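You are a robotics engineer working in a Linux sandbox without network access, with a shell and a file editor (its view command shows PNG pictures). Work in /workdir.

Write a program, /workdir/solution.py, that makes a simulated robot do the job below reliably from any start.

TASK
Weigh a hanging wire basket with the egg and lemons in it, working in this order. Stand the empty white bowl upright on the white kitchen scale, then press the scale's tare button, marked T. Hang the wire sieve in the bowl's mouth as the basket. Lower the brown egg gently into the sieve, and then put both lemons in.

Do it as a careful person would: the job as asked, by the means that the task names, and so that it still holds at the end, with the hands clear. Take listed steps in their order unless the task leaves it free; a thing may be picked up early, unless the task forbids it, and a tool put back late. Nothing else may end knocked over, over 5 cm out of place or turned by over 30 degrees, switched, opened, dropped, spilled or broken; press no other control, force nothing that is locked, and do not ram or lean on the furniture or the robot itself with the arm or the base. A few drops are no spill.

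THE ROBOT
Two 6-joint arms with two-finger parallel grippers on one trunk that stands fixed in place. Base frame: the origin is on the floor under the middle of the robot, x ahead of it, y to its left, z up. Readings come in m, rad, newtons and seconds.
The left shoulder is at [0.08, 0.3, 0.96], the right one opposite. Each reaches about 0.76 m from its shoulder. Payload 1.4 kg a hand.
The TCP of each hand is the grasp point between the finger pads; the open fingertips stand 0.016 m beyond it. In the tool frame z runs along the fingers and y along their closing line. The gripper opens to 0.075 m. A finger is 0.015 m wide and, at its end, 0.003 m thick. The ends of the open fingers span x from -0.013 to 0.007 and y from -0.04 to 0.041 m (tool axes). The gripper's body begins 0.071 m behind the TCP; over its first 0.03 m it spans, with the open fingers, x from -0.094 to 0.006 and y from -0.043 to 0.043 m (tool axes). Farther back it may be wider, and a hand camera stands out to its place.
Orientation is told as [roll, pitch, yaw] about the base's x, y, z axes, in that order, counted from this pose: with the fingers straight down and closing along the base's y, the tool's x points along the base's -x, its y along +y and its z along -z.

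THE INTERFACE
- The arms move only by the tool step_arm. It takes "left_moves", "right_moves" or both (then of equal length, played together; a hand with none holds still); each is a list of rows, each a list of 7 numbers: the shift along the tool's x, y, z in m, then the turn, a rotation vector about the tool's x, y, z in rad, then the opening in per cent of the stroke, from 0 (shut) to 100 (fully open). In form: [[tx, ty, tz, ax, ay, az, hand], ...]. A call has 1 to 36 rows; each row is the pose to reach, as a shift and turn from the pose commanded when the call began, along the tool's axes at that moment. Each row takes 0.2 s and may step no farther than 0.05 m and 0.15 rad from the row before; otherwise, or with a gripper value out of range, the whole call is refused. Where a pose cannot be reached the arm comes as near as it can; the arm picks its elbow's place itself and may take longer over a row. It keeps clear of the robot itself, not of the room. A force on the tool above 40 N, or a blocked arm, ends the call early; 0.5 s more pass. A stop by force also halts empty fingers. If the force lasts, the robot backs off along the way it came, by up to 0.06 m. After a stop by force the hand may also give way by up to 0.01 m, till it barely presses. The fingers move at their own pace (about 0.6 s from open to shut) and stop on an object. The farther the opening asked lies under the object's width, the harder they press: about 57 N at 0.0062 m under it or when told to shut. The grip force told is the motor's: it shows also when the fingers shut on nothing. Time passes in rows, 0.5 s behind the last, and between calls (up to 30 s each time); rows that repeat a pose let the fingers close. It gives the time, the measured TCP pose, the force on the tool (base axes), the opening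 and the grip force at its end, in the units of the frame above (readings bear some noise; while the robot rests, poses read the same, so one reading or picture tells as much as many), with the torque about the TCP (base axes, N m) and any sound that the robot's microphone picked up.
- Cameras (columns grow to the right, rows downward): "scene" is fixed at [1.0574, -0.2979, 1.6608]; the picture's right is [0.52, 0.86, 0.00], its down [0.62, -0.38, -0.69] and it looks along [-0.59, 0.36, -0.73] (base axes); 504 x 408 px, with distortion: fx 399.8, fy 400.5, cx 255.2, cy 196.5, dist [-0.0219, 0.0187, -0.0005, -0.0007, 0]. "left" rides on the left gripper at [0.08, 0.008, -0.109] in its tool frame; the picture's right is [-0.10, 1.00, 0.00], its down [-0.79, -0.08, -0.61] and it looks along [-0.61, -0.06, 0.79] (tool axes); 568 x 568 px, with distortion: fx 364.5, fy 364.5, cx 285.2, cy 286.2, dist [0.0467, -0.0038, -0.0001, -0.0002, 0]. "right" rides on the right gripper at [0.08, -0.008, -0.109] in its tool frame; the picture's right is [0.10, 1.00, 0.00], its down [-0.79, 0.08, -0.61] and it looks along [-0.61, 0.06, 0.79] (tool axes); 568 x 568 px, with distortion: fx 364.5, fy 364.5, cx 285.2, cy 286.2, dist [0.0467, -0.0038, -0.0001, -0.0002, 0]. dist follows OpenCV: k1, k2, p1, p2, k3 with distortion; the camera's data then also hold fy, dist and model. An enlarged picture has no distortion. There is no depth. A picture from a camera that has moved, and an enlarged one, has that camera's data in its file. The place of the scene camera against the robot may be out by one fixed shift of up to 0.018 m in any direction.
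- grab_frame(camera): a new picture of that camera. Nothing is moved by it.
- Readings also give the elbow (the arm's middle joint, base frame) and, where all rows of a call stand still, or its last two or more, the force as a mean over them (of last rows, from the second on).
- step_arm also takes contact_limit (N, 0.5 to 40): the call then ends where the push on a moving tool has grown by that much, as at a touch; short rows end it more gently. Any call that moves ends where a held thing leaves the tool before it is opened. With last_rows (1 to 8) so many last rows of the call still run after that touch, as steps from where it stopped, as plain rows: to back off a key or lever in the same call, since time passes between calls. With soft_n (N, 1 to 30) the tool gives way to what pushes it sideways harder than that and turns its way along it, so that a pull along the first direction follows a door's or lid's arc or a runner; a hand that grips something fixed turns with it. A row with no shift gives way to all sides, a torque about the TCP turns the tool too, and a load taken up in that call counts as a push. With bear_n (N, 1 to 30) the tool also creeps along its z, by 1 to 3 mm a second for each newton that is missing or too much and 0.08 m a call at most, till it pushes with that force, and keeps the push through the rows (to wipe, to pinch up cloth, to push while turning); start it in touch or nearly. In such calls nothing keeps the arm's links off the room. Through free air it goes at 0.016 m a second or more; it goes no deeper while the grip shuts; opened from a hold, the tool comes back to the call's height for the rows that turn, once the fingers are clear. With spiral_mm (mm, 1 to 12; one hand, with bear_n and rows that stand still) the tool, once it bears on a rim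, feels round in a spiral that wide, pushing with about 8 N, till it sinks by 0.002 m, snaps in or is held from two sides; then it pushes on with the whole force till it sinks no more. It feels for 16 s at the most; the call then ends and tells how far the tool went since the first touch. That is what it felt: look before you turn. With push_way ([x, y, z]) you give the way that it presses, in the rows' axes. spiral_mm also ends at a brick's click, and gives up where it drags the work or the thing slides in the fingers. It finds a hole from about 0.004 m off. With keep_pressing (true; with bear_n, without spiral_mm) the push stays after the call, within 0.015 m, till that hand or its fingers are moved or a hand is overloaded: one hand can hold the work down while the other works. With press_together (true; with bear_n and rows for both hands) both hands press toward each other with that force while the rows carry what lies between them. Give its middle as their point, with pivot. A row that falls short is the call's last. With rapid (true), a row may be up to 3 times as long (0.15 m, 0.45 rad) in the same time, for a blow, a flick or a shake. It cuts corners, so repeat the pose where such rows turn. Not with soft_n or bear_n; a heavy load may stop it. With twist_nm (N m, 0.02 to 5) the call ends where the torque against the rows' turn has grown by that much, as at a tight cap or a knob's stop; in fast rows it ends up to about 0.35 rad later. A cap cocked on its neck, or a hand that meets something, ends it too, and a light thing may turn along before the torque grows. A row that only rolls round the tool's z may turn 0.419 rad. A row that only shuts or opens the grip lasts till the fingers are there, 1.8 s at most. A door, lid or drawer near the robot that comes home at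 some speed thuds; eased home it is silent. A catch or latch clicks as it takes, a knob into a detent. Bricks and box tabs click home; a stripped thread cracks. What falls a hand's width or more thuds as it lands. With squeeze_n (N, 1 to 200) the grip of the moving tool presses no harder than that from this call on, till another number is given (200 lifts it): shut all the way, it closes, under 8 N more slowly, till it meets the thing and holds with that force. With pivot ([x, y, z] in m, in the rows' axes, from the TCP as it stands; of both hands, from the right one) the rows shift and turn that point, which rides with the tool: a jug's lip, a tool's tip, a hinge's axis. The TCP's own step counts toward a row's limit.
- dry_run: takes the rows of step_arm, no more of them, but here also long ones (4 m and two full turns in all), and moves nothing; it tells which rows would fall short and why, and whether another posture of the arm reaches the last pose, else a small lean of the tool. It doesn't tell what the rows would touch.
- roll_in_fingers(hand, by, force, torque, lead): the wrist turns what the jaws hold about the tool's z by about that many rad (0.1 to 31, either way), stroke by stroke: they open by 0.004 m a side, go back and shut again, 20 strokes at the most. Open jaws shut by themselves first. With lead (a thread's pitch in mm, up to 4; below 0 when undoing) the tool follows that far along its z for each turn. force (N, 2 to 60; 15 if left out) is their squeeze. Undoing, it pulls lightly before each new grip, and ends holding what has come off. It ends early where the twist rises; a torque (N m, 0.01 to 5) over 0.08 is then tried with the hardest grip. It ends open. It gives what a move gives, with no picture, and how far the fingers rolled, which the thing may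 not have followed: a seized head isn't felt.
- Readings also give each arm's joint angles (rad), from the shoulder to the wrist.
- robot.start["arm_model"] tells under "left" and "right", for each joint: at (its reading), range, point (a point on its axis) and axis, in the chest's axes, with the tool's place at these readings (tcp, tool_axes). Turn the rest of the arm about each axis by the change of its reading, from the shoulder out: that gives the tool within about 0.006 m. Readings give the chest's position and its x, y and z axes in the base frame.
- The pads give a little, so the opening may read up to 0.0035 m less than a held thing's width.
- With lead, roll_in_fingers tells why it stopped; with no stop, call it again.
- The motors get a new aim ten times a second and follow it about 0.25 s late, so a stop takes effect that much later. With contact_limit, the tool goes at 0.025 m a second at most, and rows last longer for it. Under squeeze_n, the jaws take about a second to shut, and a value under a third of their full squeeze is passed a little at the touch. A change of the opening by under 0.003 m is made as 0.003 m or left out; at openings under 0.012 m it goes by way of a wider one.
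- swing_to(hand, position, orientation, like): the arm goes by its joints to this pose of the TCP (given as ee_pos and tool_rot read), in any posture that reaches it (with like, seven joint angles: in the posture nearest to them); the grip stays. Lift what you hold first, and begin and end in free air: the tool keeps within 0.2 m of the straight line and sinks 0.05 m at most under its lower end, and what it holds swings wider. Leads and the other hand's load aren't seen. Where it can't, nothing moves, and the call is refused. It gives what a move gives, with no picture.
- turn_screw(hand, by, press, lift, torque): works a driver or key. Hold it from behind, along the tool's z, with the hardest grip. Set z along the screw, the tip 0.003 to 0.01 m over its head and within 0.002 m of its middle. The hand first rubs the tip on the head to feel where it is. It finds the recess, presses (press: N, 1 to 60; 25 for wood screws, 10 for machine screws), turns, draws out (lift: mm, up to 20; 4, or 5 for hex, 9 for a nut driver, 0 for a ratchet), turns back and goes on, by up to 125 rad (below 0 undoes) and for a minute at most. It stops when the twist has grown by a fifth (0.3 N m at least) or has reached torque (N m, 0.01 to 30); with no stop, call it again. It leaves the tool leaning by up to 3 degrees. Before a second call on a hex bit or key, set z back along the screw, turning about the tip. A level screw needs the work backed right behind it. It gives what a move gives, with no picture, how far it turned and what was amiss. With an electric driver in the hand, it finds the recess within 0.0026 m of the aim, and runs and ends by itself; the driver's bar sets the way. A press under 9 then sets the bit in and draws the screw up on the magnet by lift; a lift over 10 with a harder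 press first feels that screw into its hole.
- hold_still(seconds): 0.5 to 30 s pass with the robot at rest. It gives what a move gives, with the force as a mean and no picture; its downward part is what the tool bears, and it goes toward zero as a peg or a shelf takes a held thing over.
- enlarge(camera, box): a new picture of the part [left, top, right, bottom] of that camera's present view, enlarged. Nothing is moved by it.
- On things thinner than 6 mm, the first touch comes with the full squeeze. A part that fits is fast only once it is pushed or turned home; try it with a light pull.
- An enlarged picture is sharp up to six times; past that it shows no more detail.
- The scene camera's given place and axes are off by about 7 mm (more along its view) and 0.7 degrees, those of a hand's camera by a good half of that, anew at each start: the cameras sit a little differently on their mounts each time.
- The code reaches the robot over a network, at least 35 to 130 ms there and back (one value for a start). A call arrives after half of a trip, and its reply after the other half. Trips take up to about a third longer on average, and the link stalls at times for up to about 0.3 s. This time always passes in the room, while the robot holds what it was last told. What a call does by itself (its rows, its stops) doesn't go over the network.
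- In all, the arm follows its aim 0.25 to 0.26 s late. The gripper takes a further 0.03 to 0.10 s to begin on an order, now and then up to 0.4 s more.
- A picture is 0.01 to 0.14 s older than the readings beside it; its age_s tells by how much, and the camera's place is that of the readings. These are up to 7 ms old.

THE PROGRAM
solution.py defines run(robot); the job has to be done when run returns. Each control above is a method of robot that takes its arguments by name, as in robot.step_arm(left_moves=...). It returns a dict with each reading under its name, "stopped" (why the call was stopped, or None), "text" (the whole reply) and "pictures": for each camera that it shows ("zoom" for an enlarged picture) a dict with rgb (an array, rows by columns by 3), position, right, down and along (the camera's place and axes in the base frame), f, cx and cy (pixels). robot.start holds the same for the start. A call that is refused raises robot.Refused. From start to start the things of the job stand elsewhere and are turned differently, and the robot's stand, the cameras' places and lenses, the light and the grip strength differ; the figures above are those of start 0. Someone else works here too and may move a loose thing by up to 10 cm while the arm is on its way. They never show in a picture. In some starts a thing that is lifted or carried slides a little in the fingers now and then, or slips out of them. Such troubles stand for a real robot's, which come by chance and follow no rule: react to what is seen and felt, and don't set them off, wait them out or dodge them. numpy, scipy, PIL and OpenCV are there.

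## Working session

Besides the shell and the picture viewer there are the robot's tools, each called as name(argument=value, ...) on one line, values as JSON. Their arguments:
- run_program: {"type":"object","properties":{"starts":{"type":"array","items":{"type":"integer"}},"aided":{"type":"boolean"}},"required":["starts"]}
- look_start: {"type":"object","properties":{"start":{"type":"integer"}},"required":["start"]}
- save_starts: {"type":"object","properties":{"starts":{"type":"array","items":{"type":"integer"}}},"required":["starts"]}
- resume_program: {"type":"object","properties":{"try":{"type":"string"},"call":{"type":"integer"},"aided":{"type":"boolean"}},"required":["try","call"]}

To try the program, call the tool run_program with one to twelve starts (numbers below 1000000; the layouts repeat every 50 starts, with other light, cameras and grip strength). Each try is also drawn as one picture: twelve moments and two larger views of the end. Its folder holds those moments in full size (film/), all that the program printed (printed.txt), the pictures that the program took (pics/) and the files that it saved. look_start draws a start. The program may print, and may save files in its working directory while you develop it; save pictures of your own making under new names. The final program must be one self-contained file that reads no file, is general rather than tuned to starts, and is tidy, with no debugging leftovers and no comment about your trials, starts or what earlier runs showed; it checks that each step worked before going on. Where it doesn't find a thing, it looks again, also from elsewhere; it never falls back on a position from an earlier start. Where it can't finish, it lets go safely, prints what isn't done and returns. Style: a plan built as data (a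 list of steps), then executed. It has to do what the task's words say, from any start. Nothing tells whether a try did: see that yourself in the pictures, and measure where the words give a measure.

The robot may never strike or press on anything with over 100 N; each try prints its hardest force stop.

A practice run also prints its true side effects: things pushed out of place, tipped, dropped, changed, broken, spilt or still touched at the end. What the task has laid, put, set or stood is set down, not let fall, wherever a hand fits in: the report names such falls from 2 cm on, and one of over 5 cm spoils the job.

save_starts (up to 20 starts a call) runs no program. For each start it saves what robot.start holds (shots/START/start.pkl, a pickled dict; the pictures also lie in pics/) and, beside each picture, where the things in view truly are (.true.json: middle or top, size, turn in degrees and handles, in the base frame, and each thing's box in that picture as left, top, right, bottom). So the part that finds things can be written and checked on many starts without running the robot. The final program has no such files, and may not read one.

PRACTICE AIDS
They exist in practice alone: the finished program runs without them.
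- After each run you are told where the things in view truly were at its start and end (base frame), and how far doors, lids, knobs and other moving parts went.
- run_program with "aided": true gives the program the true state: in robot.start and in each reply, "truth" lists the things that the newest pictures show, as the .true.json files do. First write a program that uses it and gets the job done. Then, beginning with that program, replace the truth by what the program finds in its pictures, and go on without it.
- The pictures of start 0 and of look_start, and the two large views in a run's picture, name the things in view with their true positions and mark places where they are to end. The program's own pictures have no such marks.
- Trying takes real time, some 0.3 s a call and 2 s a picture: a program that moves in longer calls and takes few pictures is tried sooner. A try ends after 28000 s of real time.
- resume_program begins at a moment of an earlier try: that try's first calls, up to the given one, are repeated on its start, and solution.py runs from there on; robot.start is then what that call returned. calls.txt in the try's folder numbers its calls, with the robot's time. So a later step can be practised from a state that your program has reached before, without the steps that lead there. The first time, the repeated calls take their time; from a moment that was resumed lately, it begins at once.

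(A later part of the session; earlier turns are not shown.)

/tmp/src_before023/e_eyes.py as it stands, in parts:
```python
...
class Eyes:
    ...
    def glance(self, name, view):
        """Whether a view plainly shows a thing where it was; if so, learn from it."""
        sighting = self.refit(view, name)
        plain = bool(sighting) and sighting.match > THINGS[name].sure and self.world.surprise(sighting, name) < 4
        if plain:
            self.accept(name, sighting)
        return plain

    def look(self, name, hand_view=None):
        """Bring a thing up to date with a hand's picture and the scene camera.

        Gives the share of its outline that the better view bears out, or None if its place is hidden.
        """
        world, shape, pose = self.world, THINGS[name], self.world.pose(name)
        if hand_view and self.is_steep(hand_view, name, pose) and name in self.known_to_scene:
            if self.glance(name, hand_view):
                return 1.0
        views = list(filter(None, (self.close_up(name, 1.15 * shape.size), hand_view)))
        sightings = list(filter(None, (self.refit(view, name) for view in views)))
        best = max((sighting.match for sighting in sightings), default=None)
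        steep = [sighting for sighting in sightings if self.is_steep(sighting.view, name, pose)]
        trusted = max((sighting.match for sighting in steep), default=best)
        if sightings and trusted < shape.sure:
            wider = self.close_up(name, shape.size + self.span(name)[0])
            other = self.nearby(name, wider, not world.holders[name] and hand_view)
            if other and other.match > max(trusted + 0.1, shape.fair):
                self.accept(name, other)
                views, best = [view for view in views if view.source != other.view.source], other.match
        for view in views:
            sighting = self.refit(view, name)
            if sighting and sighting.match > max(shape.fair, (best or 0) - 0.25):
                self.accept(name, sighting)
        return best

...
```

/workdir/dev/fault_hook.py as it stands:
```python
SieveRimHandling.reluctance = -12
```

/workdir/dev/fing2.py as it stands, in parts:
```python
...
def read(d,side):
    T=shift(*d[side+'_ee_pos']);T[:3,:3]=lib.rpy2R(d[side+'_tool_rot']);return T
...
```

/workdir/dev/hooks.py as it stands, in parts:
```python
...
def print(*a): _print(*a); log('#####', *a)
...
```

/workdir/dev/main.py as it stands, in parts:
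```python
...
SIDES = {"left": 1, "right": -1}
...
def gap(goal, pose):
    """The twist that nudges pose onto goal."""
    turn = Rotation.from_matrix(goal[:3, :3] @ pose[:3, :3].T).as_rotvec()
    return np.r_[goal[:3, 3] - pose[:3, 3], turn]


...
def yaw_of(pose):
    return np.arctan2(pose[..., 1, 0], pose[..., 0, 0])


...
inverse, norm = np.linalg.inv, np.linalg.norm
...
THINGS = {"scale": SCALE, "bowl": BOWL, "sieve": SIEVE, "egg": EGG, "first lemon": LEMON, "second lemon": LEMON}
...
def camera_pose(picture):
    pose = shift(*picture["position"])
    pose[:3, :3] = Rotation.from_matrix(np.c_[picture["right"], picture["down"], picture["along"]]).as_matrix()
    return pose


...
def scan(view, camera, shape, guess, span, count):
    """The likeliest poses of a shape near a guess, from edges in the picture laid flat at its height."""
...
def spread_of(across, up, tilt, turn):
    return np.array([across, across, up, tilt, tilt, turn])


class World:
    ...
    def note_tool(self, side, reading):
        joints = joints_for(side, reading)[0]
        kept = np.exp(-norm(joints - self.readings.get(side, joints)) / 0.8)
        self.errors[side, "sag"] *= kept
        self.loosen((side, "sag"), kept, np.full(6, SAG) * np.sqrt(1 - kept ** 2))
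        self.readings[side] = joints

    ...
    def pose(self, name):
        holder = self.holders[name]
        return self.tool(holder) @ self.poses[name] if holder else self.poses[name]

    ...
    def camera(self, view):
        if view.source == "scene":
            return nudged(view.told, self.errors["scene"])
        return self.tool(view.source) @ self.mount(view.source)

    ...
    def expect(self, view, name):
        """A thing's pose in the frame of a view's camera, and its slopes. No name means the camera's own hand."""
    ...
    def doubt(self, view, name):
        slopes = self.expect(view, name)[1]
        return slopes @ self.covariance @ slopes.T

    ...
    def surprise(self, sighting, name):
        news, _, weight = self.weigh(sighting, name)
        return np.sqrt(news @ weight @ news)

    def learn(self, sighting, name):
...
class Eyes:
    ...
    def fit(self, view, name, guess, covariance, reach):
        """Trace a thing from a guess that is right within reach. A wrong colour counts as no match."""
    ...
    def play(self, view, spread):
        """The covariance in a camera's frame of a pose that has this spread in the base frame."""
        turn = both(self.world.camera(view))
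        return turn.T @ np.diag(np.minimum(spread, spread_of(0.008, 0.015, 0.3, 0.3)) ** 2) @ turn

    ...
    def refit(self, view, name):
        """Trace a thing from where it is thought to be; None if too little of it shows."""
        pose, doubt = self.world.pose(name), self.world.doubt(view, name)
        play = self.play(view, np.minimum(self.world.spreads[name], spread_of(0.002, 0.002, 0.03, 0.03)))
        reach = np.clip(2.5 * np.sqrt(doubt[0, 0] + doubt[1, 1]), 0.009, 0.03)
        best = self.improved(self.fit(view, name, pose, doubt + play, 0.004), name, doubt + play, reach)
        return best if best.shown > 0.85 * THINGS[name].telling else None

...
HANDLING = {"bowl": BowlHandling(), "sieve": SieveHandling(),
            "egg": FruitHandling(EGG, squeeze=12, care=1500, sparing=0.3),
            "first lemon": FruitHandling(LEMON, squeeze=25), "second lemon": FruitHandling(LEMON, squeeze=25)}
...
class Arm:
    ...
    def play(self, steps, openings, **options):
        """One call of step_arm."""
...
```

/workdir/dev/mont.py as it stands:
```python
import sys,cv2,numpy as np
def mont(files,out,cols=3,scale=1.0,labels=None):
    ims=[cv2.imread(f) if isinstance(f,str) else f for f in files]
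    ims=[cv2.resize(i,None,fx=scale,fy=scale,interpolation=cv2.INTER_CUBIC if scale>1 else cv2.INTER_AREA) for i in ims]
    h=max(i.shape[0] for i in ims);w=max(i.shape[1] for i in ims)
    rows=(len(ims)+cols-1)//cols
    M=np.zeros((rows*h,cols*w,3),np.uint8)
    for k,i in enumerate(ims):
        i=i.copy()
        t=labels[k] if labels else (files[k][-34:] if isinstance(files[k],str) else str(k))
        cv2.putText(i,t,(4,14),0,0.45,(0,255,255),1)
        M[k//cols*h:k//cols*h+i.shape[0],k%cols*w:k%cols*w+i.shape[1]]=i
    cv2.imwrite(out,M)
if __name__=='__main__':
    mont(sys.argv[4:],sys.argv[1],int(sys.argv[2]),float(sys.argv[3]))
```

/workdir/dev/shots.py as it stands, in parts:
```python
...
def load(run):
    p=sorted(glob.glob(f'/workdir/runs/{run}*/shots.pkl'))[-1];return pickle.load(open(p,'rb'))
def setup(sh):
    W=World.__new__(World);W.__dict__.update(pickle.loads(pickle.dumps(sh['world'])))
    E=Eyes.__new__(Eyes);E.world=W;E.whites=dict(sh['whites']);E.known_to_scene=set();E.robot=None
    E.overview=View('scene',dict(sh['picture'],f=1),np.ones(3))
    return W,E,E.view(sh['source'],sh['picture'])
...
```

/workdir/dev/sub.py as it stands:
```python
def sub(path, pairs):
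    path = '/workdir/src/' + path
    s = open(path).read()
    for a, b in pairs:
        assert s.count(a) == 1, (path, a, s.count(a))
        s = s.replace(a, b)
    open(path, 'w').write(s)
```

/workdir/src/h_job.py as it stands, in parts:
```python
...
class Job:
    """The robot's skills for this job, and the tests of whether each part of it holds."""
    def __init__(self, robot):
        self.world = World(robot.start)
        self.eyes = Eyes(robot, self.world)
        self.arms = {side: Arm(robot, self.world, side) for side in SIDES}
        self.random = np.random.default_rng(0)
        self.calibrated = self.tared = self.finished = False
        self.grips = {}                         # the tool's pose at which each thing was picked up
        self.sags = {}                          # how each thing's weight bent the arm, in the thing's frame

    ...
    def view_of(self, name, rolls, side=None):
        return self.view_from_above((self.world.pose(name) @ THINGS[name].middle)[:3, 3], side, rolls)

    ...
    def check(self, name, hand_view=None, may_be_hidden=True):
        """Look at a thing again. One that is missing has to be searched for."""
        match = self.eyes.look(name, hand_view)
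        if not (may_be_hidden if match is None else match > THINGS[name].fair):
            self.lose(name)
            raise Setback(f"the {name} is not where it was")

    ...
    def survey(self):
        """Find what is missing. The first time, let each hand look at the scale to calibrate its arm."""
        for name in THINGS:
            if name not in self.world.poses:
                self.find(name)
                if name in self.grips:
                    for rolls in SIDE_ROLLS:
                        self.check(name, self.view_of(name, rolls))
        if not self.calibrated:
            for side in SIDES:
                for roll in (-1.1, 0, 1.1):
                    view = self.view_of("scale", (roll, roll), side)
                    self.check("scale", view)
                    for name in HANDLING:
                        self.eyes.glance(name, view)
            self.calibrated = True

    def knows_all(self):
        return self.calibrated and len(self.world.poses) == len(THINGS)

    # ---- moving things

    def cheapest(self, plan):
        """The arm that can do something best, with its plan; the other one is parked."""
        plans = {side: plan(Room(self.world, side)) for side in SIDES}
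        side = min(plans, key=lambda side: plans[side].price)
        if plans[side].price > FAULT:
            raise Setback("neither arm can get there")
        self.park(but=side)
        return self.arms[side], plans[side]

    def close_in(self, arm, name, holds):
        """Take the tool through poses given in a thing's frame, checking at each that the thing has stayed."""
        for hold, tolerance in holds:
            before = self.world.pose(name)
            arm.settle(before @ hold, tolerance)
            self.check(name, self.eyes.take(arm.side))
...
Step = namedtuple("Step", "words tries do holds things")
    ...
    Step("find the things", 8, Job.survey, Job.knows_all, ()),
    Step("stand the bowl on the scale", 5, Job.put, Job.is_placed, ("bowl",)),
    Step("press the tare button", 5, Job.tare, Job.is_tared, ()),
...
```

```bash
cd /workdir && head -60 runs/026_start428/log.txt | cut -c1-260; cat dev/hooks.py | head -150
```

```text
[  0   0.0] ##### bring the empty hands above the things
[  1   1.5]   fingers left 75 F [ 0.1 -0.1  0.7] w 75.0 g 0.1 moved [-0.  -0.2 -0. ]
[  2   3.1]   slide left by [-0.2 -0.2 40. ] 0deg -> off [-2.8 -0.3 -4.3] 0.8 F [-0.3  0.  -2.9] w 75.0 g 0.0
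[  3   5.3]   slide left by [  0.    0.  145.7] 18deg -> off [2.9 0.5 0.5] 0.3 F [1.3 0.7 0.4] w 75.0 g 0.1
[  4   6.8]   fingers left 75 F [ 0.5 -0.2 -1.5] w 75.0 g 0.1 moved [-0.   0.4  0.2]
[  5   8.2]   fingers right 75 F [ 0.  -1.  -0.2] w 75.0 g 0.1 moved [0. 0. 0.]
[  6   9.8]   slide right by [ 0.1  0.2 40. ] 0deg -> off [-1.6 -0.6 -7.7] 0.9 F [-0.2  0.8 -2.2] w 75.0 g 0.1
[  7  12.2]   slide right by [  0.    0.  149.6] 18deg -> off [0.2 1.2 3.5] 0.4 F [-3.9  0.2 -4.6] w 75.0 g 0.0
[  8  13.5]   fingers right 75 F [-1.  -0.2 -1.6] w 75.0 g 0.1 moved [ 0.2 -0.4  0.5]
[  8  13.5] ##### find the things
[  9  15.9]   travel left to [ 284.8  381.8 1093.4] tilt 37 off [-2.8 -2.3  5.1] 0.5 clr 35/99 F [ 2.4 -1.   3.2] w 75.0 g 0.0
[ 10  17.6]   travel right to [ 284.8 -381.8 1093.4] tilt 37 off [0.3 1.2 2.3] 0.1 clr 34/99 F [1.6 0.9 3.1] w 75.0 g 0.2
[ 12  17.6] look scale 0.91 [s12:1.00/0.86/1.7 s12:1.00/0.91/1.3] at [ 665.4 -132.7  900. ] yaw 0 tilt 0.1 err [ 5.4  7.3 -0. ]
[ 12  17.6] find scale [] at [ 665.4 -132.7  900. ] yaw 0 tilt 0.1 err [ 5.4  7.3 -0. ]
[ 14  17.6] look bowl 0.93 [s14:1.00/0.93/0.8] at [681.4  65.5 900. ] yaw -0 tilt 0.1 err [1.4 5.5 0. ]
[ 14  17.6] find bowl [] at [681.4  65.5 900. ] yaw -0 tilt 0.1 err [1.4 5.5 0. ]
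[ 16  17.6] look sieve 0.83 [s16:1.00/0.83/0.9] at [ 774.8 -328.3  900.2] yaw 0 tilt 6.4 err [ 6.7 10.6  1.5]
[ 16  17.6] find sieve [] at [ 774.8 -328.3  900.2] yaw 0 tilt 6.4 err [ 6.7 10.6  1.5]
[ 18  17.6] look egg 0.78 [s18:1.00/0.78/0.6] at [ 526.4 -281.3  921. ] yaw 78 tilt 0.7 err [6.4 8.7 1. ]
[ 18  17.6] find egg [] at [ 526.4 -281.3  921. ] yaw 78 tilt 0.7 err [6.4 8.7 1. ]
[ 20  17.6] look first lemon 1.0 [s20:1.00/1.00/0.5] at [478.9 -45.3 928.6] yaw -77 tilt 0.2 err [2.9 5.7 0.6]
[ 20  17.6] find first lemon [] at [478.9 -45.3 928.6] yaw -77 tilt 0.2 err [2.9 5.7 0.6]
[ 22  17.6] look second lemon 0.94 [s22:1.00/0.94/0.7] at [487.9 253.4 928.6] yaw -12 tilt 0.1 err [-0.1  3.4 -0.4]
[ 22  17.6] find second lemon [] at [487.9 253.4 928.6] yaw -12 tilt 0.1 err [-0.1  3.4 -0.4]
[ 23  42.0]   travel left to [ 470.3  -51.5 1087.7] tilt 42 off [-2.3  3.7  6.9] 0.7 clr 93/99 F [-10.    8.2  -8.1] w 75.0 g 0.1
[ 25  42.0] look scale 0.93 [l24:1.00/0.05/0.4 l24:0.99/0.37/3.5 s25:0.94/0.93/0.4] at [ 663.  -132.9  899.9] yaw 0 tilt 0.1 err [ 3.   7.1 -0.1]
[ 26  45.9]   travel left to [ 468.5   -8.6 1066.9] tilt 39 off [  0.3  -1.9 -10.6] 1.1 clr 77/99 F [-1.3  1.9 -3.6] w 75.0 g 0.1
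[ 28  45.9] look scale 0.91 [s28:0.94/0.91/0.3 l27:1.00/0.22/0.9 l27:0.97/0.34/3.6] at [ 628.5 -130.6  899.9] yaw -0 tilt 0.1 err [-31.5   9.4  -0.1]
[ 29  49.7]   travel left to [ 512.2   21.8 1086.9] tilt 39 off [-1.8 -1.7 -0.7] 0.4 clr 82/99 F [-2.5  1.  -2.6] w 75.0 g 0.0
[ 31  49.7] look scale 0.9 [l30:0.96/0.15/0.9 l30:0.94/0.18/1.1 s31:0.79/0.90/0.3] at [ 628.5 -130.6  899.9] yaw -0 tilt 0.1 err [-31.5   9.4  -0.1]
[ 32  55.3]   travel left to [ 284.8  381.8 1093.4] tilt 37 off [3.2 3.2 3.1] 1.6 clr 94/99 F [ 1.6 -0.3  4.4] w 75.0 g 0.0
[ 33  59.6]   travel right to [ 523.8 -200.3 1082.8] tilt 29 off [-3.9 -0.7  6.6] 0.8 clr 75/99 F [-8.6 -2.7 -7.8] w 75.0 g 0.1
[ 35  59.6] look scale 0.93 [r34:0.96/0.18/0.7 r34:1.00/0.42/2.1 s35:0.94/0.93/0.3] at [ 628.5 -130.6  899.9] yaw -0 tilt 0.1 err [-31.5   9.4  -0.1]
[ 36  63.7]   travel right to [ 501.6 -171.7 1067.2] tilt 30 off [ 1.   1.7 -2.3] 1.0 clr 94/99 F [4.7 1.6 2. ] w 75.0 g 0.0
[ 37  63.7] look scale 1.0 [r37:1.00/0.99/3.2] at [ 654.5 -126.2  900. ] yaw 1 tilt 0.2 err [-5.5 13.8 -0. ]
[ 38  67.0]   travel right to [ 515.9 -133.3 1083.8] tilt 31 off [ 2.  -0.1 -1.9] 0.5 clr 94/99 F [-4.  -1.2 -2.3] w 75.0 g 0.1
[ 39  67.0] look scale 1.0 [r39:0.97/1.00/1.0] at [ 655.2 -128.9  899.9] yaw 1 tilt 0.3 err [-4.8 11.1 -0.1]
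[ 39  67.0] ##### stand the bowl on the scale
[ 40  70.5]   travel right to [ 284.8 -381.8 1093.4] tilt 37 off [1.5 1.6 0.2] 0.9 clr 56/99 F [2.7 0.6 3.3] w 75.0 g 0.1
[ 41  70.5] plan grasp bowl BowlHand left 84.2 [-277.9  110.    49.8   10.5   -1.6    1.2   -2.6] tilt 64
[ 41  70.5] plan grasp bowl BowlHand right 76.9 [266.2 110.  -32.8 -30.1  -1.6   0.   -0. ] tilt 64
[ 42  76.1]   fingers right 44 F [ 1.4 -0.3  3. ] w 44.1 g 0.1 moved [-0.1 -0.  -0.2]
[ 43  80.8]   travel right to [ 574.1   51.5 1055. ] tilt 64 off [-6.6 -5.9 -1.7] 1.0 clr 78/99 F [-6.7 -4.4 -2.7] w 44.1 g 0.1
[ 45  80.8] look bowl 0.92 [s45:1.00/0.92/0.5 r44:0.42/0.80/1.3] at [671.5  69.7 900.3] yaw 0 tilt 0.1 err [-8.5  9.7  0.3]
[ 45  80.8] plan grasp bowl BowlHand right 76.9 [266.4 110.  -31.5 -17.4  -1.6   0.1  -0. ] tilt 64
[ 46  84.0]   slide right by [4.6 7.6 5.5] 1deg -> off [2.3 1.7 4.8] 1.0 F [-5.1 -3.1 -1.3] w 44.1 g 0.0
[ 47  86.8]   slide right by [ 15.4  24.2 -90.2] 1deg -> off [1.8 2.3 6.6] 0.9 F [-1.2 -1.4  1. ] w 44.1 g 0.1
[ 48  87.6]   slide right by [-1.8 -2.3 -6.6] 1deg -> off [ 0.3  1.8 -1. ] 0.2 F [3.  1.2 1.5] w 44.1 g 0.0
[ 50  87.6] look bowl 0.97 [s50:0.90/0.81/0.5 r49:0.48/0.97/0.6] at [671.8  70.1 900.3] yaw 0 tilt 0.1 err [-8.2 10.1  0.3]
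[ 51  89.2]   slide right by [11.9 15.1 -8. ] 0deg -> off [-0.8 -1.8 -2.7] 0.2 F [-8.3 -6.  -1.2] w 44.1 g 0.2
[ 52  90.2]   slide right by [ 6.9 10.7 -2.6] 0deg -> off [0.9 0.1 0.8] 0.2 F [-10.1  -6.7  -0.9] w 44.1 g 0.1
[ 54  90.2] look bowl 0.92 [s54:0.85/0.82/0.6 r53:0.43/0.92/0.8] at [672.4  70.9 900.3] yaw 0 tilt 0.1 err [-7.6 10.9  0.3]
[ 55  98.5]   fingers right 0 F [2.2 1.9 2.3] w 9.3 g 58.9 moved [1.  2.  2.1]
[ 56  99.9]   slide right by [ 0.  0. 30.] 0deg -> off [ -5.3  -4.6 -25.1] 4.2 F [-9.8 -6.8 -3.4] w 9.0 g 59.4
[ 57 101.1]   slide right by [ 5.3  4.6 25.1] 4deg -> off [ -5.4  -3.1 -23.8] 3.8 F [ 2.7  0.5 -3.1] w 9.0 g 59.0
[ 59 101.1] look bowl 0.73 [s59:0.68/0.73/1.1 s59:0.70/0.43/2.5 r58:0.23/1.00/1.0 r58:0.23/0.79/0.6 r58:0.25/1.00/0.9] at [663.2  66.  905.4] yaw -1 tilt 1.7 err [-8.8 13.   5.4] held [ 64.9 -55.3  28.1] [ 69.  -96.8 -26.5]
[ 59 101.1] slid bow [2.6 3.2 2.5]
[ 59 101.1] plan delivery bowl 65.8 tilt 63 rel [ 2.   0.9 18. ]
[ 60 109.7]   travel right to [601.9 -88.8 994.5] tilt 63 off [-4.6  6.6 -8. ] 2.7 clr 52/47 F [ 7.8  1.3 -3.6] w 9.0 g 59.0
[ 62 109.7] look bowl 1.0 [s62:0.67/1.00/0.3 r61:0.25/1.00/0.6] at [ 655.3 -118.7  926.2] yaw -2 tilt 2.8 err [-2.7 14.3  2.2] held [ 64.3 -55.7  30.1] [ 69.1 -97.9 -26.2]


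# ================================================================ dev hooks
import copy, pickle, sys, time, traceback
sys.path.insert(0, '/workdir/dev')
np.set_printoptions(suppress=True, linewidth=200, precision=1)
LOG = open('log.txt', 'w', buffering=1)
STATE = dict(truth={}, t=0, calls=0, shots=[], reply=None)
_print = print
def log(*a): _print(f"[{STATE['calls']:3d} {STATE['t']:5.1f}]", *a, file=LOG)
def print(*a): _print(*a); log('#####', *a)
def true_of(things):
    T = {}; lem = []
    for t in things:
        n = t['name']
        if n == 'cereal bowl': T['bowl'] = np.array(t['centre']) - (0, 0, .034)
        if n == 'kitchen scale pan': T['scale'] = np.array(t['top']) - (.018, 0, .018)
        if n == 'sieve': T['sieve'] = np.array(t['centre'])
        if n == 'egg': T['egg'] = np.array(t['centre'])
        if n == 'lemon': lem.append(np.array(t['centre']))
    T['lemons'] = lem
    return T
def err(world, name):
    T = STATE['truth']
    if name not in world.poses: return 'unknown'
    P = world.pose(name); p = P[:3, 3]
    if name == 'sieve': p = (P @ shift(-.0625, 0, .0545))[:3, 3]
    t = min(T['lemons'], key=lambda l: norm(l - p)) if 'lemon' in name and T.get('lemons') else T.get(name)
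    return f"at {P[:3,3]*1e3} yaw {np.degrees(yaw_of(P)):.0f} tilt {np.degrees(tilt_of(P)):.1f}" + ('' if t is None else f' err {(p-t)*1e3}')
class Spy:
    def __init__(s, r): s.r = r; s.start = r.start; s.Refused = r.Refused
    def __getattr__(s, k):
        f = getattr(s.r, k)
        def g(**kw):
            rep = f(**kw); STATE['calls'] += 1; STATE['t'] = rep.get('t', STATE['t'])
            if rep.get('truth'): STATE['truth'] = true_of(rep['truth']); STATE['raw'] = rep['truth']
            odd = [(a, rep[a]) for a in rep if a not in ('stopped', 'text', 't', 'pictures', 'truth') and not a.startswith(('left_', 'right_', 'chest')) and 'allow a turn' not in a and 'times; it has' not in a and a != 'taken']
            if odd or rep.get('stopped'): log('   !!', rep.get('stopped'), odd)
            if k == 'step_arm': STATE['reply'] = rep
            return rep
        return g
def wrap(cls, name):
    def deco(h):
        f = getattr(cls, name); setattr(cls, name, lambda *a, **k: h(f, *a, **k))
    return deco
def force(side):
    r = STATE['reply']; return f"F {np.array(r[side+'_contact_force'])} w {r[side+'_grip_width']*1e3:.1f} g {r[side+'_finger_force']}"
@wrap(Arm, 'slide')
def _(f, s, goal, *a, **k):
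    d = gap(goal, s.tool); r = f(s, goal, *a, **k); m = gap(s.tool, goal)
    log(f'  slide {s.side} by {d[:3]*1e3} {np.degrees(norm(d[3:])):.0f}deg -> off {m[:3]*1e3} {np.degrees(norm(m[3:])):.1f}', force(s.side)); return r
@wrap(Arm, 'travel')
def _(f, s, goal):
    f(s, goal); m = gap(s.tool, goal)
    log(f'  travel {s.side} to {goal[:3,3]*1e3} tilt {180-np.degrees(tilt_of(goal)):.0f} off {m[:3]*1e3} {np.degrees(norm(m[3:])):.1f}', STATE['path'], force(s.side))
@wrap(Arm, 'set_fingers')
def _(f, s, o, *a, **k):
    t = s.tool; r = f(s, o, *a, **k); log(f'  fingers {s.side} {o*1e3:.0f}', force(s.side), 'moved', gap(s.tool, t)[:3]*1e3); return r
@wrap(Eyes, 'view')
def _(f, s, source, picture):
    known = source in s.whites; v = f(s, source, picture)
    if known and picture is not s.overview.picture:
        v.number = STATE['calls']
        STATE['shots'].append(dict(call=STATE['calls'], source=source, picture=picture, whites=dict(s.whites), world=copy.deepcopy(s.world.__dict__), truth=STATE.get('raw'), fits=[]))
    return v
@wrap(Eyes, 'fit')
def _(f, s, view, name, *a):
    g = f(s, view, name, *a)
    for sh in STATE['shots'][::-1]:
        if sh['call'] == view.number: sh['fits'].append(dict(name=name, relative=g.relative, shown=g.shown, match=g.match)); break
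    STATE.setdefault('fits', []).append(f"{view.source[0]}{view.number}:{g.shown:.2f}/{g.match:.2f}" + (f"/{s.world.surprise(g, name):.1f}" if name in s.world.poses else ''))
    return g
def fits():
    o = []
    for x in STATE.pop('fits', []):
        if x not in o: o.append(x)
    return ' '.join(o)
@wrap(Eyes, 'look')
def _(f, s, name, *a, **k):
    fits(); r = f(s, name, *a, **k); w = s.world
    held = f' held {w.poses[name][:3,3]*1e3} {np.degrees(Rotation.from_matrix(w.poses[name][:3,:3]).as_rotvec())}' if w.holders.get(name) else ''
    log(f'look {name} {r and round(r, 2)} [{fits()}]', err(w, name) + held); return r
@wrap(Room, 'path')
def _(f, s, start, end, hand, load=None):
    q = f(s, start, end, hand, load); T = tool_at(s.side, q)[8:-8]
    c = s.clearance(T, hand).min(); l = s.clearance(T @ load[0], load[1].body).min() if load else 1
    STATE['path'] = f'clr {c*1e3:.0f}/{min(l,.099)*1e3:.0f}'; return q
@wrap(Job, 'find')
def _(f, s, name, *a, **k):
    fits()
    try: return f(s, name, *a, **k)
    finally: log(f'find {name} [{fits()}]', err(s.world, name))
@wrap(Handling, 'plan_grasp')
def _(f, s, room, name, *a, **k):
    r = f(s, room, name, *a, **k); log(f'plan grasp {name} {type(s).__name__[:8]} {room.side} {r[1]:.1f} {r[2]*100} tilt {180-np.degrees(tilt_of(r[0])):.0f}'); return r
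@wrap(Handling, 'plan_delivery')
def _(f, s, room, name, held, *a, **k):
    r = f(s, room, name, held, *a, **k)
    log(f'plan delivery {name} {r.price:.1f} tilt {180-np.degrees(tilt_of(r[1])):.0f} rel', ((r[1] @ held) - room.poses[s.support])[:3, 3] * 1e3)
    return r
@wrap(Job, 'let_go')
def _(f, s, arm, over):
    name = arm.load; w = s.world; before = w.pose(name); room = Room(w, arm.side)
    c = room.clearance(arm.tool, hand_body(HANDLING[name].released(name)))
    STATE['released'] = (name, before, c); f(s, arm, over)
@wrap(Job, 'inspect')
def _(f, s, arm, name):
    f(s, arm, name); n, before, c = STATE['released']; d = (s.world.pose(name) - before)[:3, 3] * 1e3
    log(f"release {name[:3]} d{np.hypot(*d[:2]):.0f},{d[2]:.0f} c{c*1e3:.0f}")
@wrap(Eyes, 'digits')
def _(f, s, v):
    r = f(s, v); log('digits', r); return r
@wrap(Job, '__init__')
def _(f, s, r): STATE['job'] = s; f(s, r)
_run = run
def run(robot):
    if robot.start.get('truth'): STATE['truth'] = true_of(robot.start['truth'])
    try: _run(Spy(robot))
    except Exception: log(traceback.format_exc()); _print(traceback.format_exc()[-600:])
    try:
        e = STATE['job'].eyes; v = e.close_up('scale', .16)
        if v: cv2.imwrite('end.png', np.uint8(v.picture['rgb'])[..., ::-1])
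    except Exception: pass
    pickle.dump(STATE['shots'], open('shots.pkl', 'wb'))
@wrap(Job, 'pick_up')
def _(f, s, arm, name):
    before = inverse(s.world.pose(name)) @ arm.tool
    try: f(s, arm, name)
    finally:
        if s.world.holders.get(name): log(f'slid {name[:3]}', (inverse(s.world.poses[name]) - before)[:3, 3] * 1e3)
```

```bash
cd /workdir && cat /tmp/t11.py; ls runs | wc -l; du -sh runs; ls runs/*/shots.pkl | wc -l; nproc
```

```text
import sys; sys.path.insert(0,'/workdir/dev')
from shots import *
S=load(sys.argv[1]);np.set_printoptions(precision=1,suppress=True)
for s in S:
    if s['call'] in map(int,sys.argv[2:]):
        w=s['world'];e=w['errors'];sd=np.sqrt(np.diag(w['covariance']))
        for side in SIDES: print(s['call'],s['source'],side,'off',np.degrees(e[side,'offset']),'sd',np.degrees(sd[w['slot'][side,'offset']]),'mount',e[side,'mount'][:3]*1e3,np.degrees(e[side,'mount'][3:]))
        print('    scene',e['scene'][:3]*1e3,np.degrees(e['scene'][3:]))
115
14G	runs
97
2
```

```bash
cd /workdir && for d in runs/0[12]*; do if [ -f $d/log.txt ]; then awk '/find the things/{f=1} /stand the bowl/{if(f)exit} f' $d/log.txt | grep 'look scale' | grep -E '[lr][0-9]+:' | python3 -c "
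import sys,re
o=[]
for l in sys.stdin:
    m=re.findall(r'([lr])\d+:[\d.]+/([\d.]+)/([\d.]+)',l); b=max(m,key=lambda x:float(x[1])); o.append(b[0]+b[1]+'/'+b[2])
if o and min(float(x[1:5]) for x in o)<0.85: print('$d',*o)
"; fi; done; cat dev/build.py
```

```text
runs/012_start4 l0.23/2.7 l0.25/2.5 l0.96/3.0 r0.99/2.9 r1.00/1.5 r1.00/1.2
runs/012_start6 l0.24/2.7 l0.13/0.4 l0.96/1.2 r0.32/1.7 r1.00/1.1 r1.00/1.0
runs/014_start51 l0.50/2.3 l0.98/2.5 l0.97/1.4 r0.96/2.8 r0.97/1.1 r1.00/0.6
runs/015_start104 l0.22/2.6 l0.26/5.1 l0.99/2.6 r0.99/2.6 r0.99/1.5 r1.00/1.9
runs/015_start56 l0.16/3.3 l0.12/0.5 l0.95/1.7 r0.33/1.5 r0.99/1.8 r1.00/1.1
runs/016_start100 l0.48/1.3 l0.24/3.6 l0.16/1.5 r0.38/1.3 r0.51/2.1 r1.00/3.3
runs/016_start118 l0.46/1.6 l0.97/1.2 l0.97/1.1 r0.96/1.3 r0.97/0.8 r1.00/0.6
runs/018_start101 l0.47/1.5 l1.00/1.2 l0.99/0.7 r0.96/3.2 r1.00/0.9 r1.00/1.3
runs/018_start207 l0.30/1.3 l0.97/1.6 l0.98/0.5 r0.95/1.7 r1.00/0.8 r1.00/0.8
runs/018_start209 l0.27/1.8 l0.93/1.1 l0.95/0.4 r0.99/2.6 r1.00/1.8 r1.00/1.6
runs/018_start218 l0.43/1.3 l0.96/1.4 l0.97/0.8 r0.95/1.4 r0.97/1.3 r1.00/0.6
runs/020_start209 l0.30/1.7 l0.95/0.9 l0.96/0.4 r0.99/2.7 r1.00/1.7 r1.00/1.7
runs/021_start209 l0.28/1.3 l0.95/0.8 l0.96/0.5 r0.99/2.7 r1.00/1.6 r1.00/1.6
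runs/021_start253 l0.49/1.0 l0.97/0.8 l1.00/0.9 r0.96/1.4 r0.99/1.0 r1.00/0.4
runs/021_start256 l0.35/2.0 l0.12/2.8 l0.91/2.2 r0.38/1.5 r0.98/2.5 r1.00/0.9
runs/025_start350 l0.44/0.8 l0.97/0.6 l0.97/0.6 r0.98/0.8 r1.00/1.0 r1.00/0.5
runs/026_start400 l0.48/0.5 l1.00/0.9 l0.98/1.0 r0.97/0.9 r1.00/0.7 r1.00/0.9
runs/026_start410 l0.46/0.5 l0.44/4.2 l0.36/4.0 r0.95/2.4 r0.97/1.9 r1.00/0.8
runs/026_start428 l0.37/3.5 l0.34/3.6 l0.18/1.1 r0.42/2.1 r0.99/3.2 r1.00/1.0
import glob
def source(): return ''.join(open(f).read() for f in sorted(glob.glob('/workdir/src/*.py')))
def load():
    import types,sys
    open('/workdir/dev/main.py','w').write(source())
    sys.path.insert(0,'/workdir/dev');import main;return main
```

```bash
cd /workdir/dev && cat > mk_first.py <<'EOF'
from shots import *
out={}
for p in sorted(glob.glob('/workdir/runs/0[12]*/shots.pkl')):
    run=p.split('/')[-2]
    if run<'012':continue
    S=pickle.load(open(p,'rb'))
    got=[]
    for side in SIDES:
        got+= [s for s in S if s['source']==side and any(f['name']=='scale' for f in s['fits']) and len(s['world']['poses'])==6 and s['call']<70][:3]
    out[run]=got
pickle.dump(out,open('/tmp/first.pkl','wb'));print(len(out))
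EOF
time python3 mk_first.py
```

```text
90
real	0m20.127s
user	0m2.927s
sys	0m3.061s
```

```bash
cd /workdir/dev && cat > t_first.py <<'EOF'
from shots import *
import time
D=pickle.load(open('/tmp/first.pkl','rb'))
def align(E,view,name,span=.08,reach=.02,count=4):
    W=E.world;pose=W.pose(name);doubt=W.doubt(view,name)+E.play(view,spread_of(.002,.002,.03,.03))
    gs=scan(view,W.camera(view),THINGS[name],pose,(span,span),count)
    return [E.fit(view,name,g,doubt,reach) for g in gs]
n=0
for run,S in D.items():
    for side in SIDES:
        s=[x for x in S if x['source']==side][:1]
        if not s:continue
        s=s[0];W,E,v=setup(s)
        r=E.refit(v,'scale');t=time.time()
        A=align(E,v,'scale');t=time.time()-t
        k=int(np.argmax([a.match for a in A]));a=A[k]
        d=gap(a.relative,W.expect(v,'scale')[0])
        if r.match<.85 or a.match<.9 or k: print(run,side,f'refit {r.match:.2f} align',[f'{x.match:.2f}' for x in A],f'sur {W.surprise(a,"scale"):.1f}',d[:3]*1e3,np.degrees(d[3:]),f'{t:.1f}s')
        n+=1
print(n)
EOF
time python3 t_first.py
```

```text
012_start4 left refit 0.23 align ['0.99', '0.51', '0.47', '0.61'] sur 2.8 [ 24.  -18.1  -8.7] [ 4.5  3.2 -2.1] 0.5s
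012_start6 left refit 0.24 align ['1.00', '0.63', '0.35', '0.36'] sur 2.3 [-34.9  19.    1.1] [-2.7 -1.9 -5.1] 0.5s
012_start6 right refit 0.32 align ['0.99', '0.41', '0.36', '0.37'] sur 2.8 [-31.5  -1.5   1. ] [ 2.4 -1.2 -4.6] 0.6s
014_start51 left refit 0.50 align ['1.00', '0.62', '0.32', '0.33'] sur 2.6 [24.1 17.3  3.6] [-0.2  1.7 -3.8] 0.6s
014_start54 right refit 0.94 align ['0.67', '0.36', '0.45', '0.59'] sur 3.7 [ 4.6 18.5 13.3] [-5.3  3.4 -0.8] 0.6s
015_start104 left refit 0.22 align ['0.99', '0.53', '0.64', '0.64'] sur 3.1 [ 12.3 -26.4  -8.6] [ 4.4  4.2 -2.6] 0.6s
015_start56 left refit 0.16 align ['1.00', '0.36', '0.61', '0.37'] sur 2.3 [-41.5  11.5  -4. ] [-2.3 -1.1 -5.5] 0.6s
015_start56 right refit 0.33 align ['0.97', '0.62', '0.39', '0.40'] sur 2.7 [-30.8  -0.2   2.4] [ 2.4 -1.  -4.2] 0.6s
016_start100 left refit 0.48 align ['1.00', '0.64', '0.44', '0.31'] sur 1.0 [-15.6  10.2  13.8] [-1.1 -1.1 -0.5] 0.6s
016_start100 right refit 0.38 align ['0.96', '0.63', '0.40', '0.45'] sur 2.3 [-26.6  -4.5   8.9] [-0.6  0.8 -1.9] 0.6s
016_start118 left refit 0.46 align ['0.99', '0.43', '0.43', '0.38'] sur 1.9 [-27.9  10.8   4.3] [-1.3 -1.7 -3.8] 0.6s
018_start101 left refit 0.47 align ['1.00', '0.63', '0.29', '0.51'] sur 1.7 [-5.4  9.1 11.2] [-0.1  1.7 -3.7] 0.6s
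018_start207 left refit 0.30 align ['0.99', '0.62', '0.40', '0.45'] sur 1.8 [28.9 11.7 15.7] [ 1.   2.2 -0. ] 0.6s
018_start209 left refit 0.27 align ['1.00', '0.59', '0.38', '0.39'] sur 1.4 [-16.2 -27.  -15.6] [ 1.5 -1.2  1.8] 0.6s
018_start218 left refit 0.43 align ['1.00', '0.42', '0.64', '0.38'] sur 2.1 [-22.7  16.5   7.9] [-1.1 -2.5 -3.6] 0.6s
020_start209 left refit 0.30 align ['1.00', '0.59', '0.38', '0.57'] sur 1.5 [-21.8 -27.  -14.2] [ 1.2 -1.5  1.4] 0.6s
021_start209 left refit 0.28 align ['1.00', '0.60', '0.34', '0.37'] sur 1.5 [-18.7 -28.  -16.1] [ 1.3 -1.3  1.6] 0.6s
021_start253 left refit 0.49 align ['1.00', '0.65', '0.40', '0.45'] sur 0.9 [-3.3 11.5 12.4] [-1.   1.1 -1.9] 0.6s
021_start254 right refit 1.00 align ['0.63', '0.38', '0.35', '0.28'] sur 3.3 [-0.1 18.5 12. ] [-4.9  2.6 -0.6] 0.5s
021_start256 left refit 0.35 align ['1.00', '0.63', '0.36', '0.36'] sur 3.1 [-28.2  12.4 -11.4] [-2.9 -1.2 -5.5] 0.6s
021_start256 right refit 0.38 align ['0.95', '0.62', '0.38', '0.37'] sur 2.7 [-28.    0.2   1.4] [ 2.2 -0.7 -4.8] 0.6s
025_start350 left refit 0.44 align ['1.00', '0.64', '0.44', '0.30'] sur 0.9 [-14.4   9.4  11.1] [-1.4 -0.8 -1.1] 0.6s
026_start400 left refit 0.48 align ['1.00', '0.63', '0.48', '0.37'] sur 1.0 [-16.5   6.4  10.9] [-1.  -0.8 -0.3] 0.6s
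026_start410 left refit 0.46 align ['1.00', '0.64', '0.45', '0.27'] sur 0.8 [ 4.1 11.6 13.6] [-0.9  0.8 -0.1] 0.6s
026_start428 left refit 0.37 align ['0.86', '0.42', '0.40', '0.45'] sur 1.3 [-24.1   6.4  -2.5] [-1.9 -2.1 -0.2] 0.5s
026_start428 right refit 0.42 align ['0.99', '0.64', '0.40', '0.36'] sur 3.3 [-22.9 -20.4   7.9] [ 0.3  2.1 -0.4] 0.5s
173
real	2m1.781s
user	1m58.407s
sys	0m0.570s
```

```bash
cd /workdir/dev && cat > t_first2.py <<'EOF'
from shots import *
import time
D=pickle.load(open('/tmp/first.pkl','rb'))
def align(E,view,name,span=.08,count=3):
    W=E.world;pose=W.pose(name);doubt=W.doubt(view,name)+E.play(view,spread_of(.002,.002,.03,.03));cam=W.camera(view)
    gs=[pose]+scan(view,cam,THINGS[name],pose,(span,span),count)
    A=[E.fit(view,name,g,doubt,.02) for g in gs]
    B=[E.fit(view,name,cam@a.relative,doubt,.01) for a in A]
    return A,B
for run,side in [('014_start54','right'),('021_start254','right'),('026_start428','left'),('021_start256','right'),('016_start100','right')]:
    s=[x for x in D[run] if x['source']==side][0];W,E,v=setup(s)
    A,B=align(E,v,'scale')
    print(run,side,[f'{a.match:.2f}>{b.match:.2f} y{np.degrees(yaw_of(a.guess)):.0f}' for a,b in zip(A,B)])
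EOF
time python3 t_first2.py
```

```text
014_start54 right ['0.98>0.97 y-1', '0.67>0.65 y4', '0.36>0.37 y94', '0.45>0.46 y-86']
021_start254 right ['0.78>0.99 y0', '0.63>0.64 y5', '0.38>0.42 y-85', '0.35>0.36 y95']
026_start428 left ['0.44>0.46 y0', '0.86>0.90 y0', '0.42>0.42 y90', '0.40>0.40 y-180']
021_start256 right ['0.42>0.40 y-0', '0.95>0.95 y5', '0.62>0.62 y-175', '0.38>0.42 y5']
016_start100 right ['0.40>0.40 y0', '0.96>0.96 y0', '0.63>0.63 y-180', '0.40>0.40 y-175']
real	0m5.062s
user	0m4.646s
sys	0m0.453s
```

```bash
cd /workdir && python3 - <<'EOF'
exec(open('/workdir/dev/sub.py').read())
sub('e_eyes.py', [('''    def look(self, name, hand_view=None):
''','''    def align(self, name, view):
        """Whether a hand's view plainly shows a thing that has not moved, even well off where the arm's readings put it.

        If so, learn the arm's errors from it.
        """
        world, shape, pose = self.world, THINGS[name], self.world.pose(name)
        doubt = world.doubt(view, name) + self.play(view, spread_of(0.002, 0.002, 0.03, 0.03))
        guesses = [pose, *scan(view, world.camera(view), shape, pose, (0.08, 0.08), 3)]
        best = max((self.fit(view, name, guess, doubt, 0.02) for guess in guesses), key=lambda fit: fit.match)
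        plain = best.match > shape.sure + 0.1 and best.shown > 0.7 and world.surprise(best, name) < 5
        if plain:
            world.learn(best, name)
        return plain

    def look(self, name, hand_view=None):
''')])
sub('h_job.py', [('''        self.calibrated = self.tared = self.finished = False
''','''        self.tared = self.finished = False
        self.alignments = Counter()             # the views that have told each arm's errors
'''),
('''        """Find what is missing. The first time, let each hand look at the scale to calibrate its arm."""
''','''        """Find what is missing."""
'''),
('''        if not self.calibrated:
            for side in SIDES:
                for roll in (-1.1, 0, 1.1):
                    view = self.view_of("scale", (roll, roll), side)
                    self.check("scale", view)
                    for name in HANDLING:
                        self.eyes.glance(name, view)
            self.calibrated = True

    def knows_all(self):
        return self.calibrated and len(self.world.poses) == len(THINGS)
''','''
    def knows_all(self):
        return len(self.world.poses) == len(THINGS)

    def calibrate(self, side):
        """Let a hand look at the scale from several sides, which tells the errors of its arm."""
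        for roll in (-1.1, 0, 1.1, 0.55, -0.55):
            view = self.view_of("scale", (roll - 0.001, roll + 0.001), side)
            self.check("scale")
            if self.eyes.align("scale", view):
                self.alignments[side] += 1
                for name in HANDLING:
                    self.eyes.glance(name, view)
            if self.is_calibrated(side):
                return

    def is_calibrated(self, side):
        return self.alignments[side] >= 3
'''.replace('(roll - 0.001, roll + 0.001)','(roll, roll)')),
('''    Step("stand the bowl on the scale"''','''    Step("calibrate the left arm", 3, Job.calibrate, Job.is_calibrated, ("left",)),
    Step("calibrate the right arm", 3, Job.calibrate, Job.is_calibrated, ("right",)),
    Step("stand the bowl on the scale"''')])
EOF
grep -n "calibrated" src/*.py dev/hooks.py dev/fault_hook.py dev/dg.py; awk 'length>120{print FILENAME": "FNR}' src/*.py; cat dev/faults.py; cat dev/t_replay.py | head -60
```

```text
src/h_job.py:147:            if self.is_calibrated(side):
src/h_job.py:150:    def is_calibrated(self, side):
src/h_job.py:361:    Step("calibrate the left arm", 3, Job.calibrate, Job.is_calibrated, ("left",)),
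src/h_job.py:362:    Step("calibrate the right arm", 3, Job.calibrate, Job.is_calibrated, ("right",)),
src/e_eyes.py: 167
"faults.py layout=name:phase:share ... : write the dev hook that forces a drop"
import sys,json,glob
T={}
for a in sys.argv[1:]:
    s,f=a.split('=');n,p,x=f.split(':')
    th=json.load(open(glob.glob(f'/workdir/shots/{int(s)%50}/pics/*scene.true.json')[0]))['things']
    key=round(sum(t['centre'][0]+3*t['centre'][1] for t in th if t['name']=='lemon'),3)
    T[key]=({'l1':'first lemon','l2':'second lemon'}.get(n,n),p,float(x))
open('/workdir/dev/fault_hook.py','w').write('FAULTS = %r\n'%T+'''
@wrap(Arm, 'follow')
def _(f, s, way, pace):
    if 'fault' not in STATE:
        key = sum(l[0] + 3 * l[1] for l in STATE['truth'].get('lemons', []))
        STATE['fault'] = next((v for k, v in FAULTS.items() if abs(k - key) < .0025), None)
    F = STATE['fault']
    if not F or s.load != F[0] or (F[1] == 'carry') != (pace == CARRYING and len(way) > 20): return f(s, way, pace)
    STATE['fault'] = None
    f(s, way[:max(int(F[2] * len(way)), 2)], pace)
    if F[1] == 'lift': f(s, np.array([s.world.joints(s.side), way[-1]]), pace)
    print('FORCED DROP', F, s.world.pose(s.load)[:3, 3] * 1e3)
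    w = min(s.world.openings[s.side] + .012, .075) / .075 * 100
    rep = s.robot.step_arm(**{s.side + '_moves': [[0] * 6 + [w]] * 4})
    rep = s.robot.step_arm(**{s.side + '_moves': [[0] * 6 + [0]] * 4})
    s.world.note(rep); s.world.forget(s.load)
    raise Setback('left the tool (forced)')
''' if T else '')
print(T)
import build;M=build.load()
from main import *
import pickle,lib,json,time,glob,tt,sys
np.set_printoptions(suppress=True,linewidth=170,precision=1)
class R:pass
for s in (0,3,13):
    d=pickle.load(open(f'/workdir/runs/004_start{s}/log.pkl','rb'))
    T=tt.true_poses(d['start']['truth']);r=R();r.start=d['start']
    W=World(r.start);E=Eyes(r,W);print('mounts',W.errors['left','mount']*1e3,W.errors['right','mount']*1e3)
    E.view('scene',r.start['pictures']['scene'])
    def err(n): 
        g=gap(W.pose(n),T[n]);return f'{g[:3]*1e3} {np.degrees(g[3:])}'
    park={}
    for side in SIDES:
        p=shift(.28,.42*SIDES[side],1.12)@pointing(np.radians(25)*SIDES[side],.52);W.readings[side]=joints_for(side,p)[0]
    for n,z in zip(['sieve','scale','bowl'],d['zooms']):
        v=E.view('scene',z);sh=THINGS[n];sp=spread_of(.1,.0007,sh.wobble,1)
        sg=E.search(v,n,moved(T[n],[.02,-.03,0]),(.1,.1),sp)
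        if sg is None: print(n,'not found');continue
        E.put(n,sg.guess,sp);E.accept(n,sg);print(n,f'{sg.shown:.2f} {sg.match:.2f}',err(n))
    v=E.view('scene',r.start['pictures']['scene']);E.close_up=lambda *a:None
    for n in ['egg','first lemon','second lemon']:
        sh=THINGS[n];sp=spread_of(.1,.001,sh.wobble,1)
        sg=E.search(v,n,moved(T[n],[.01,-.01,0]),(.04,.04),sp)
        if sg is None: print(n,'not found');continue
        E.put(n,sg.guess,sp);E.accept(n,sg);print(n,f'{sg.shown:.2f} {sg.match:.2f}',err(n))
    f0=E.fit;L=[]
    def fit(*a):
        sg=f0(*a);L.append(f'{sg.shown:.2f}/{sg.match:.2f}/{W.surprise(sg,a[1]):.1f}');return sg
    E.fit=fit
    for k,w in enumerate(d['views']):
        if k%int(sys.argv[1]): continue
        rep=dict(w['r']);side=w['side'];tl=camera_pose(w['pic'])@inverse(W.mounts[side]);rep[side+'_ee_pos']=tl[:3,3];rep[side+'_tool_rot']=lib.R2rpy(tl[:3,:3])
        W.note(rep);v=E.view(side,w['pic']);o='';t=time.time()
        for n in list(W.poses):
            L.clear();res=E.observe(v,n)
            if res is not None:o+=f' | {n[:6]} {res} {L[0]}'+(f'>{L[-1]}' if len(L)>1 else '')
        print(k,side[0],f'{time.time()-t:.1f}s',o,'||',err('scale'))
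    for n in W.poses:print(n,err(n))
    print({k:v*1e3 for k,v in W.errors.items()})
```

```bash
cd /workdir && python3 - <<'EOF'
exec(open('/workdir/dev/sub.py').read())
sub('e_eyes.py', [('''        """Whether a hand's view plainly shows a thing that has not moved, even well off where the arm's readings put it.

        If so, learn the arm's errors from it.
        """
''','''        """Like glance, for a hand's view of a thing that has stayed, while the arm's readings may be well off."""
''')])
EOF
cd dev && cat > t_first3.py <<'EOF'
from shots import *
import time
D=pickle.load(open('/tmp/first.pkl','rb'))
part=int(sys.argv[1])
for run,S in list(D.items())[part::2]:
    if len(S)<6: continue
    W,E,v=setup(S[0]);o=[];bad=False
    f0=E.fit;L=[]
    def fit(*a):
        sg=f0(*a);L.append(sg);return sg
    E.fit=fit
    for s in S:
        side=s['source'];W.readings.update({k:v for k,v in s['world']['readings'].items() if k!=side})
        W.note_tool(side,camera_pose(s['picture'])@inverse(W.mounts[side]));E.whites=dict(s['whites']);v=E.view(side,s['picture'])
        L.clear();ok=E.align('scale',v);b=max(L,key=lambda x:x.match)
        g=[n[:3] for n in HANDLING if ok and E.glance(n,v)]
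        o.append(f"{side[0]}{'+' if ok else '-'}{b.shown:.2f}/{b.match:.2f}:{len(g)}");bad|=not ok or b.match<.9 or b.shown<.85
    e=''
    if S[-1]['truth']:
        t=[x for x in S[-1]['truth'] if x['name']=='kitchen scale pan']
        if t: e=(W.pose('scale')[:3,3]-(np.array(t[0]['top'])-(.018,0,.018)))*1e3;bad|=norm(e)>18
    if bad: print(run,*o,e,flush=True)
EOF
(python3 t_first3.py 0 > /tmp/f0.txt &  python3 t_first3.py 1 > /tmp/f1.txt; wait); cat /tmp/f0.txt /tmp/f1.txt
```

```text
014_start17 l+0.93/1.00:2 l+1.00/0.96:3 l+0.84/0.99:2 r+1.00/0.95:3 r+1.00/0.99:2 r+1.00/0.99:3 [ 1.6 -2.9 -0.4]
021_start254 l+1.00/0.94:1 l+1.00/0.91:2 l+1.00/0.93:4 r-0.89/0.73:0 r+0.97/1.00:2 r+0.95/1.00:3 [ -3.2 -12.5  -0.3]
013_start16 l+0.87/1.00:0 l+0.97/1.00:2 l+0.96/0.90:3 r+0.95/0.94:4 r+1.00/0.99:2 r+1.00/0.99:3 [-2.5  8.1 -0.1]
018_start209 l+0.84/1.00:2 l+1.00/0.93:3 l+1.00/0.94:2 r+0.95/1.00:0 r+0.97/1.00:0 r+0.96/1.00:0 [-3.6 -5.8 -0.3]
026_start428 l+1.00/0.86:3 l+1.00/0.93:3 l+0.93/0.95:2 r+1.00/0.99:2 r+1.00/0.99:2 r+0.97/1.00:3 [ 2.3  6.9 -0.2]
```

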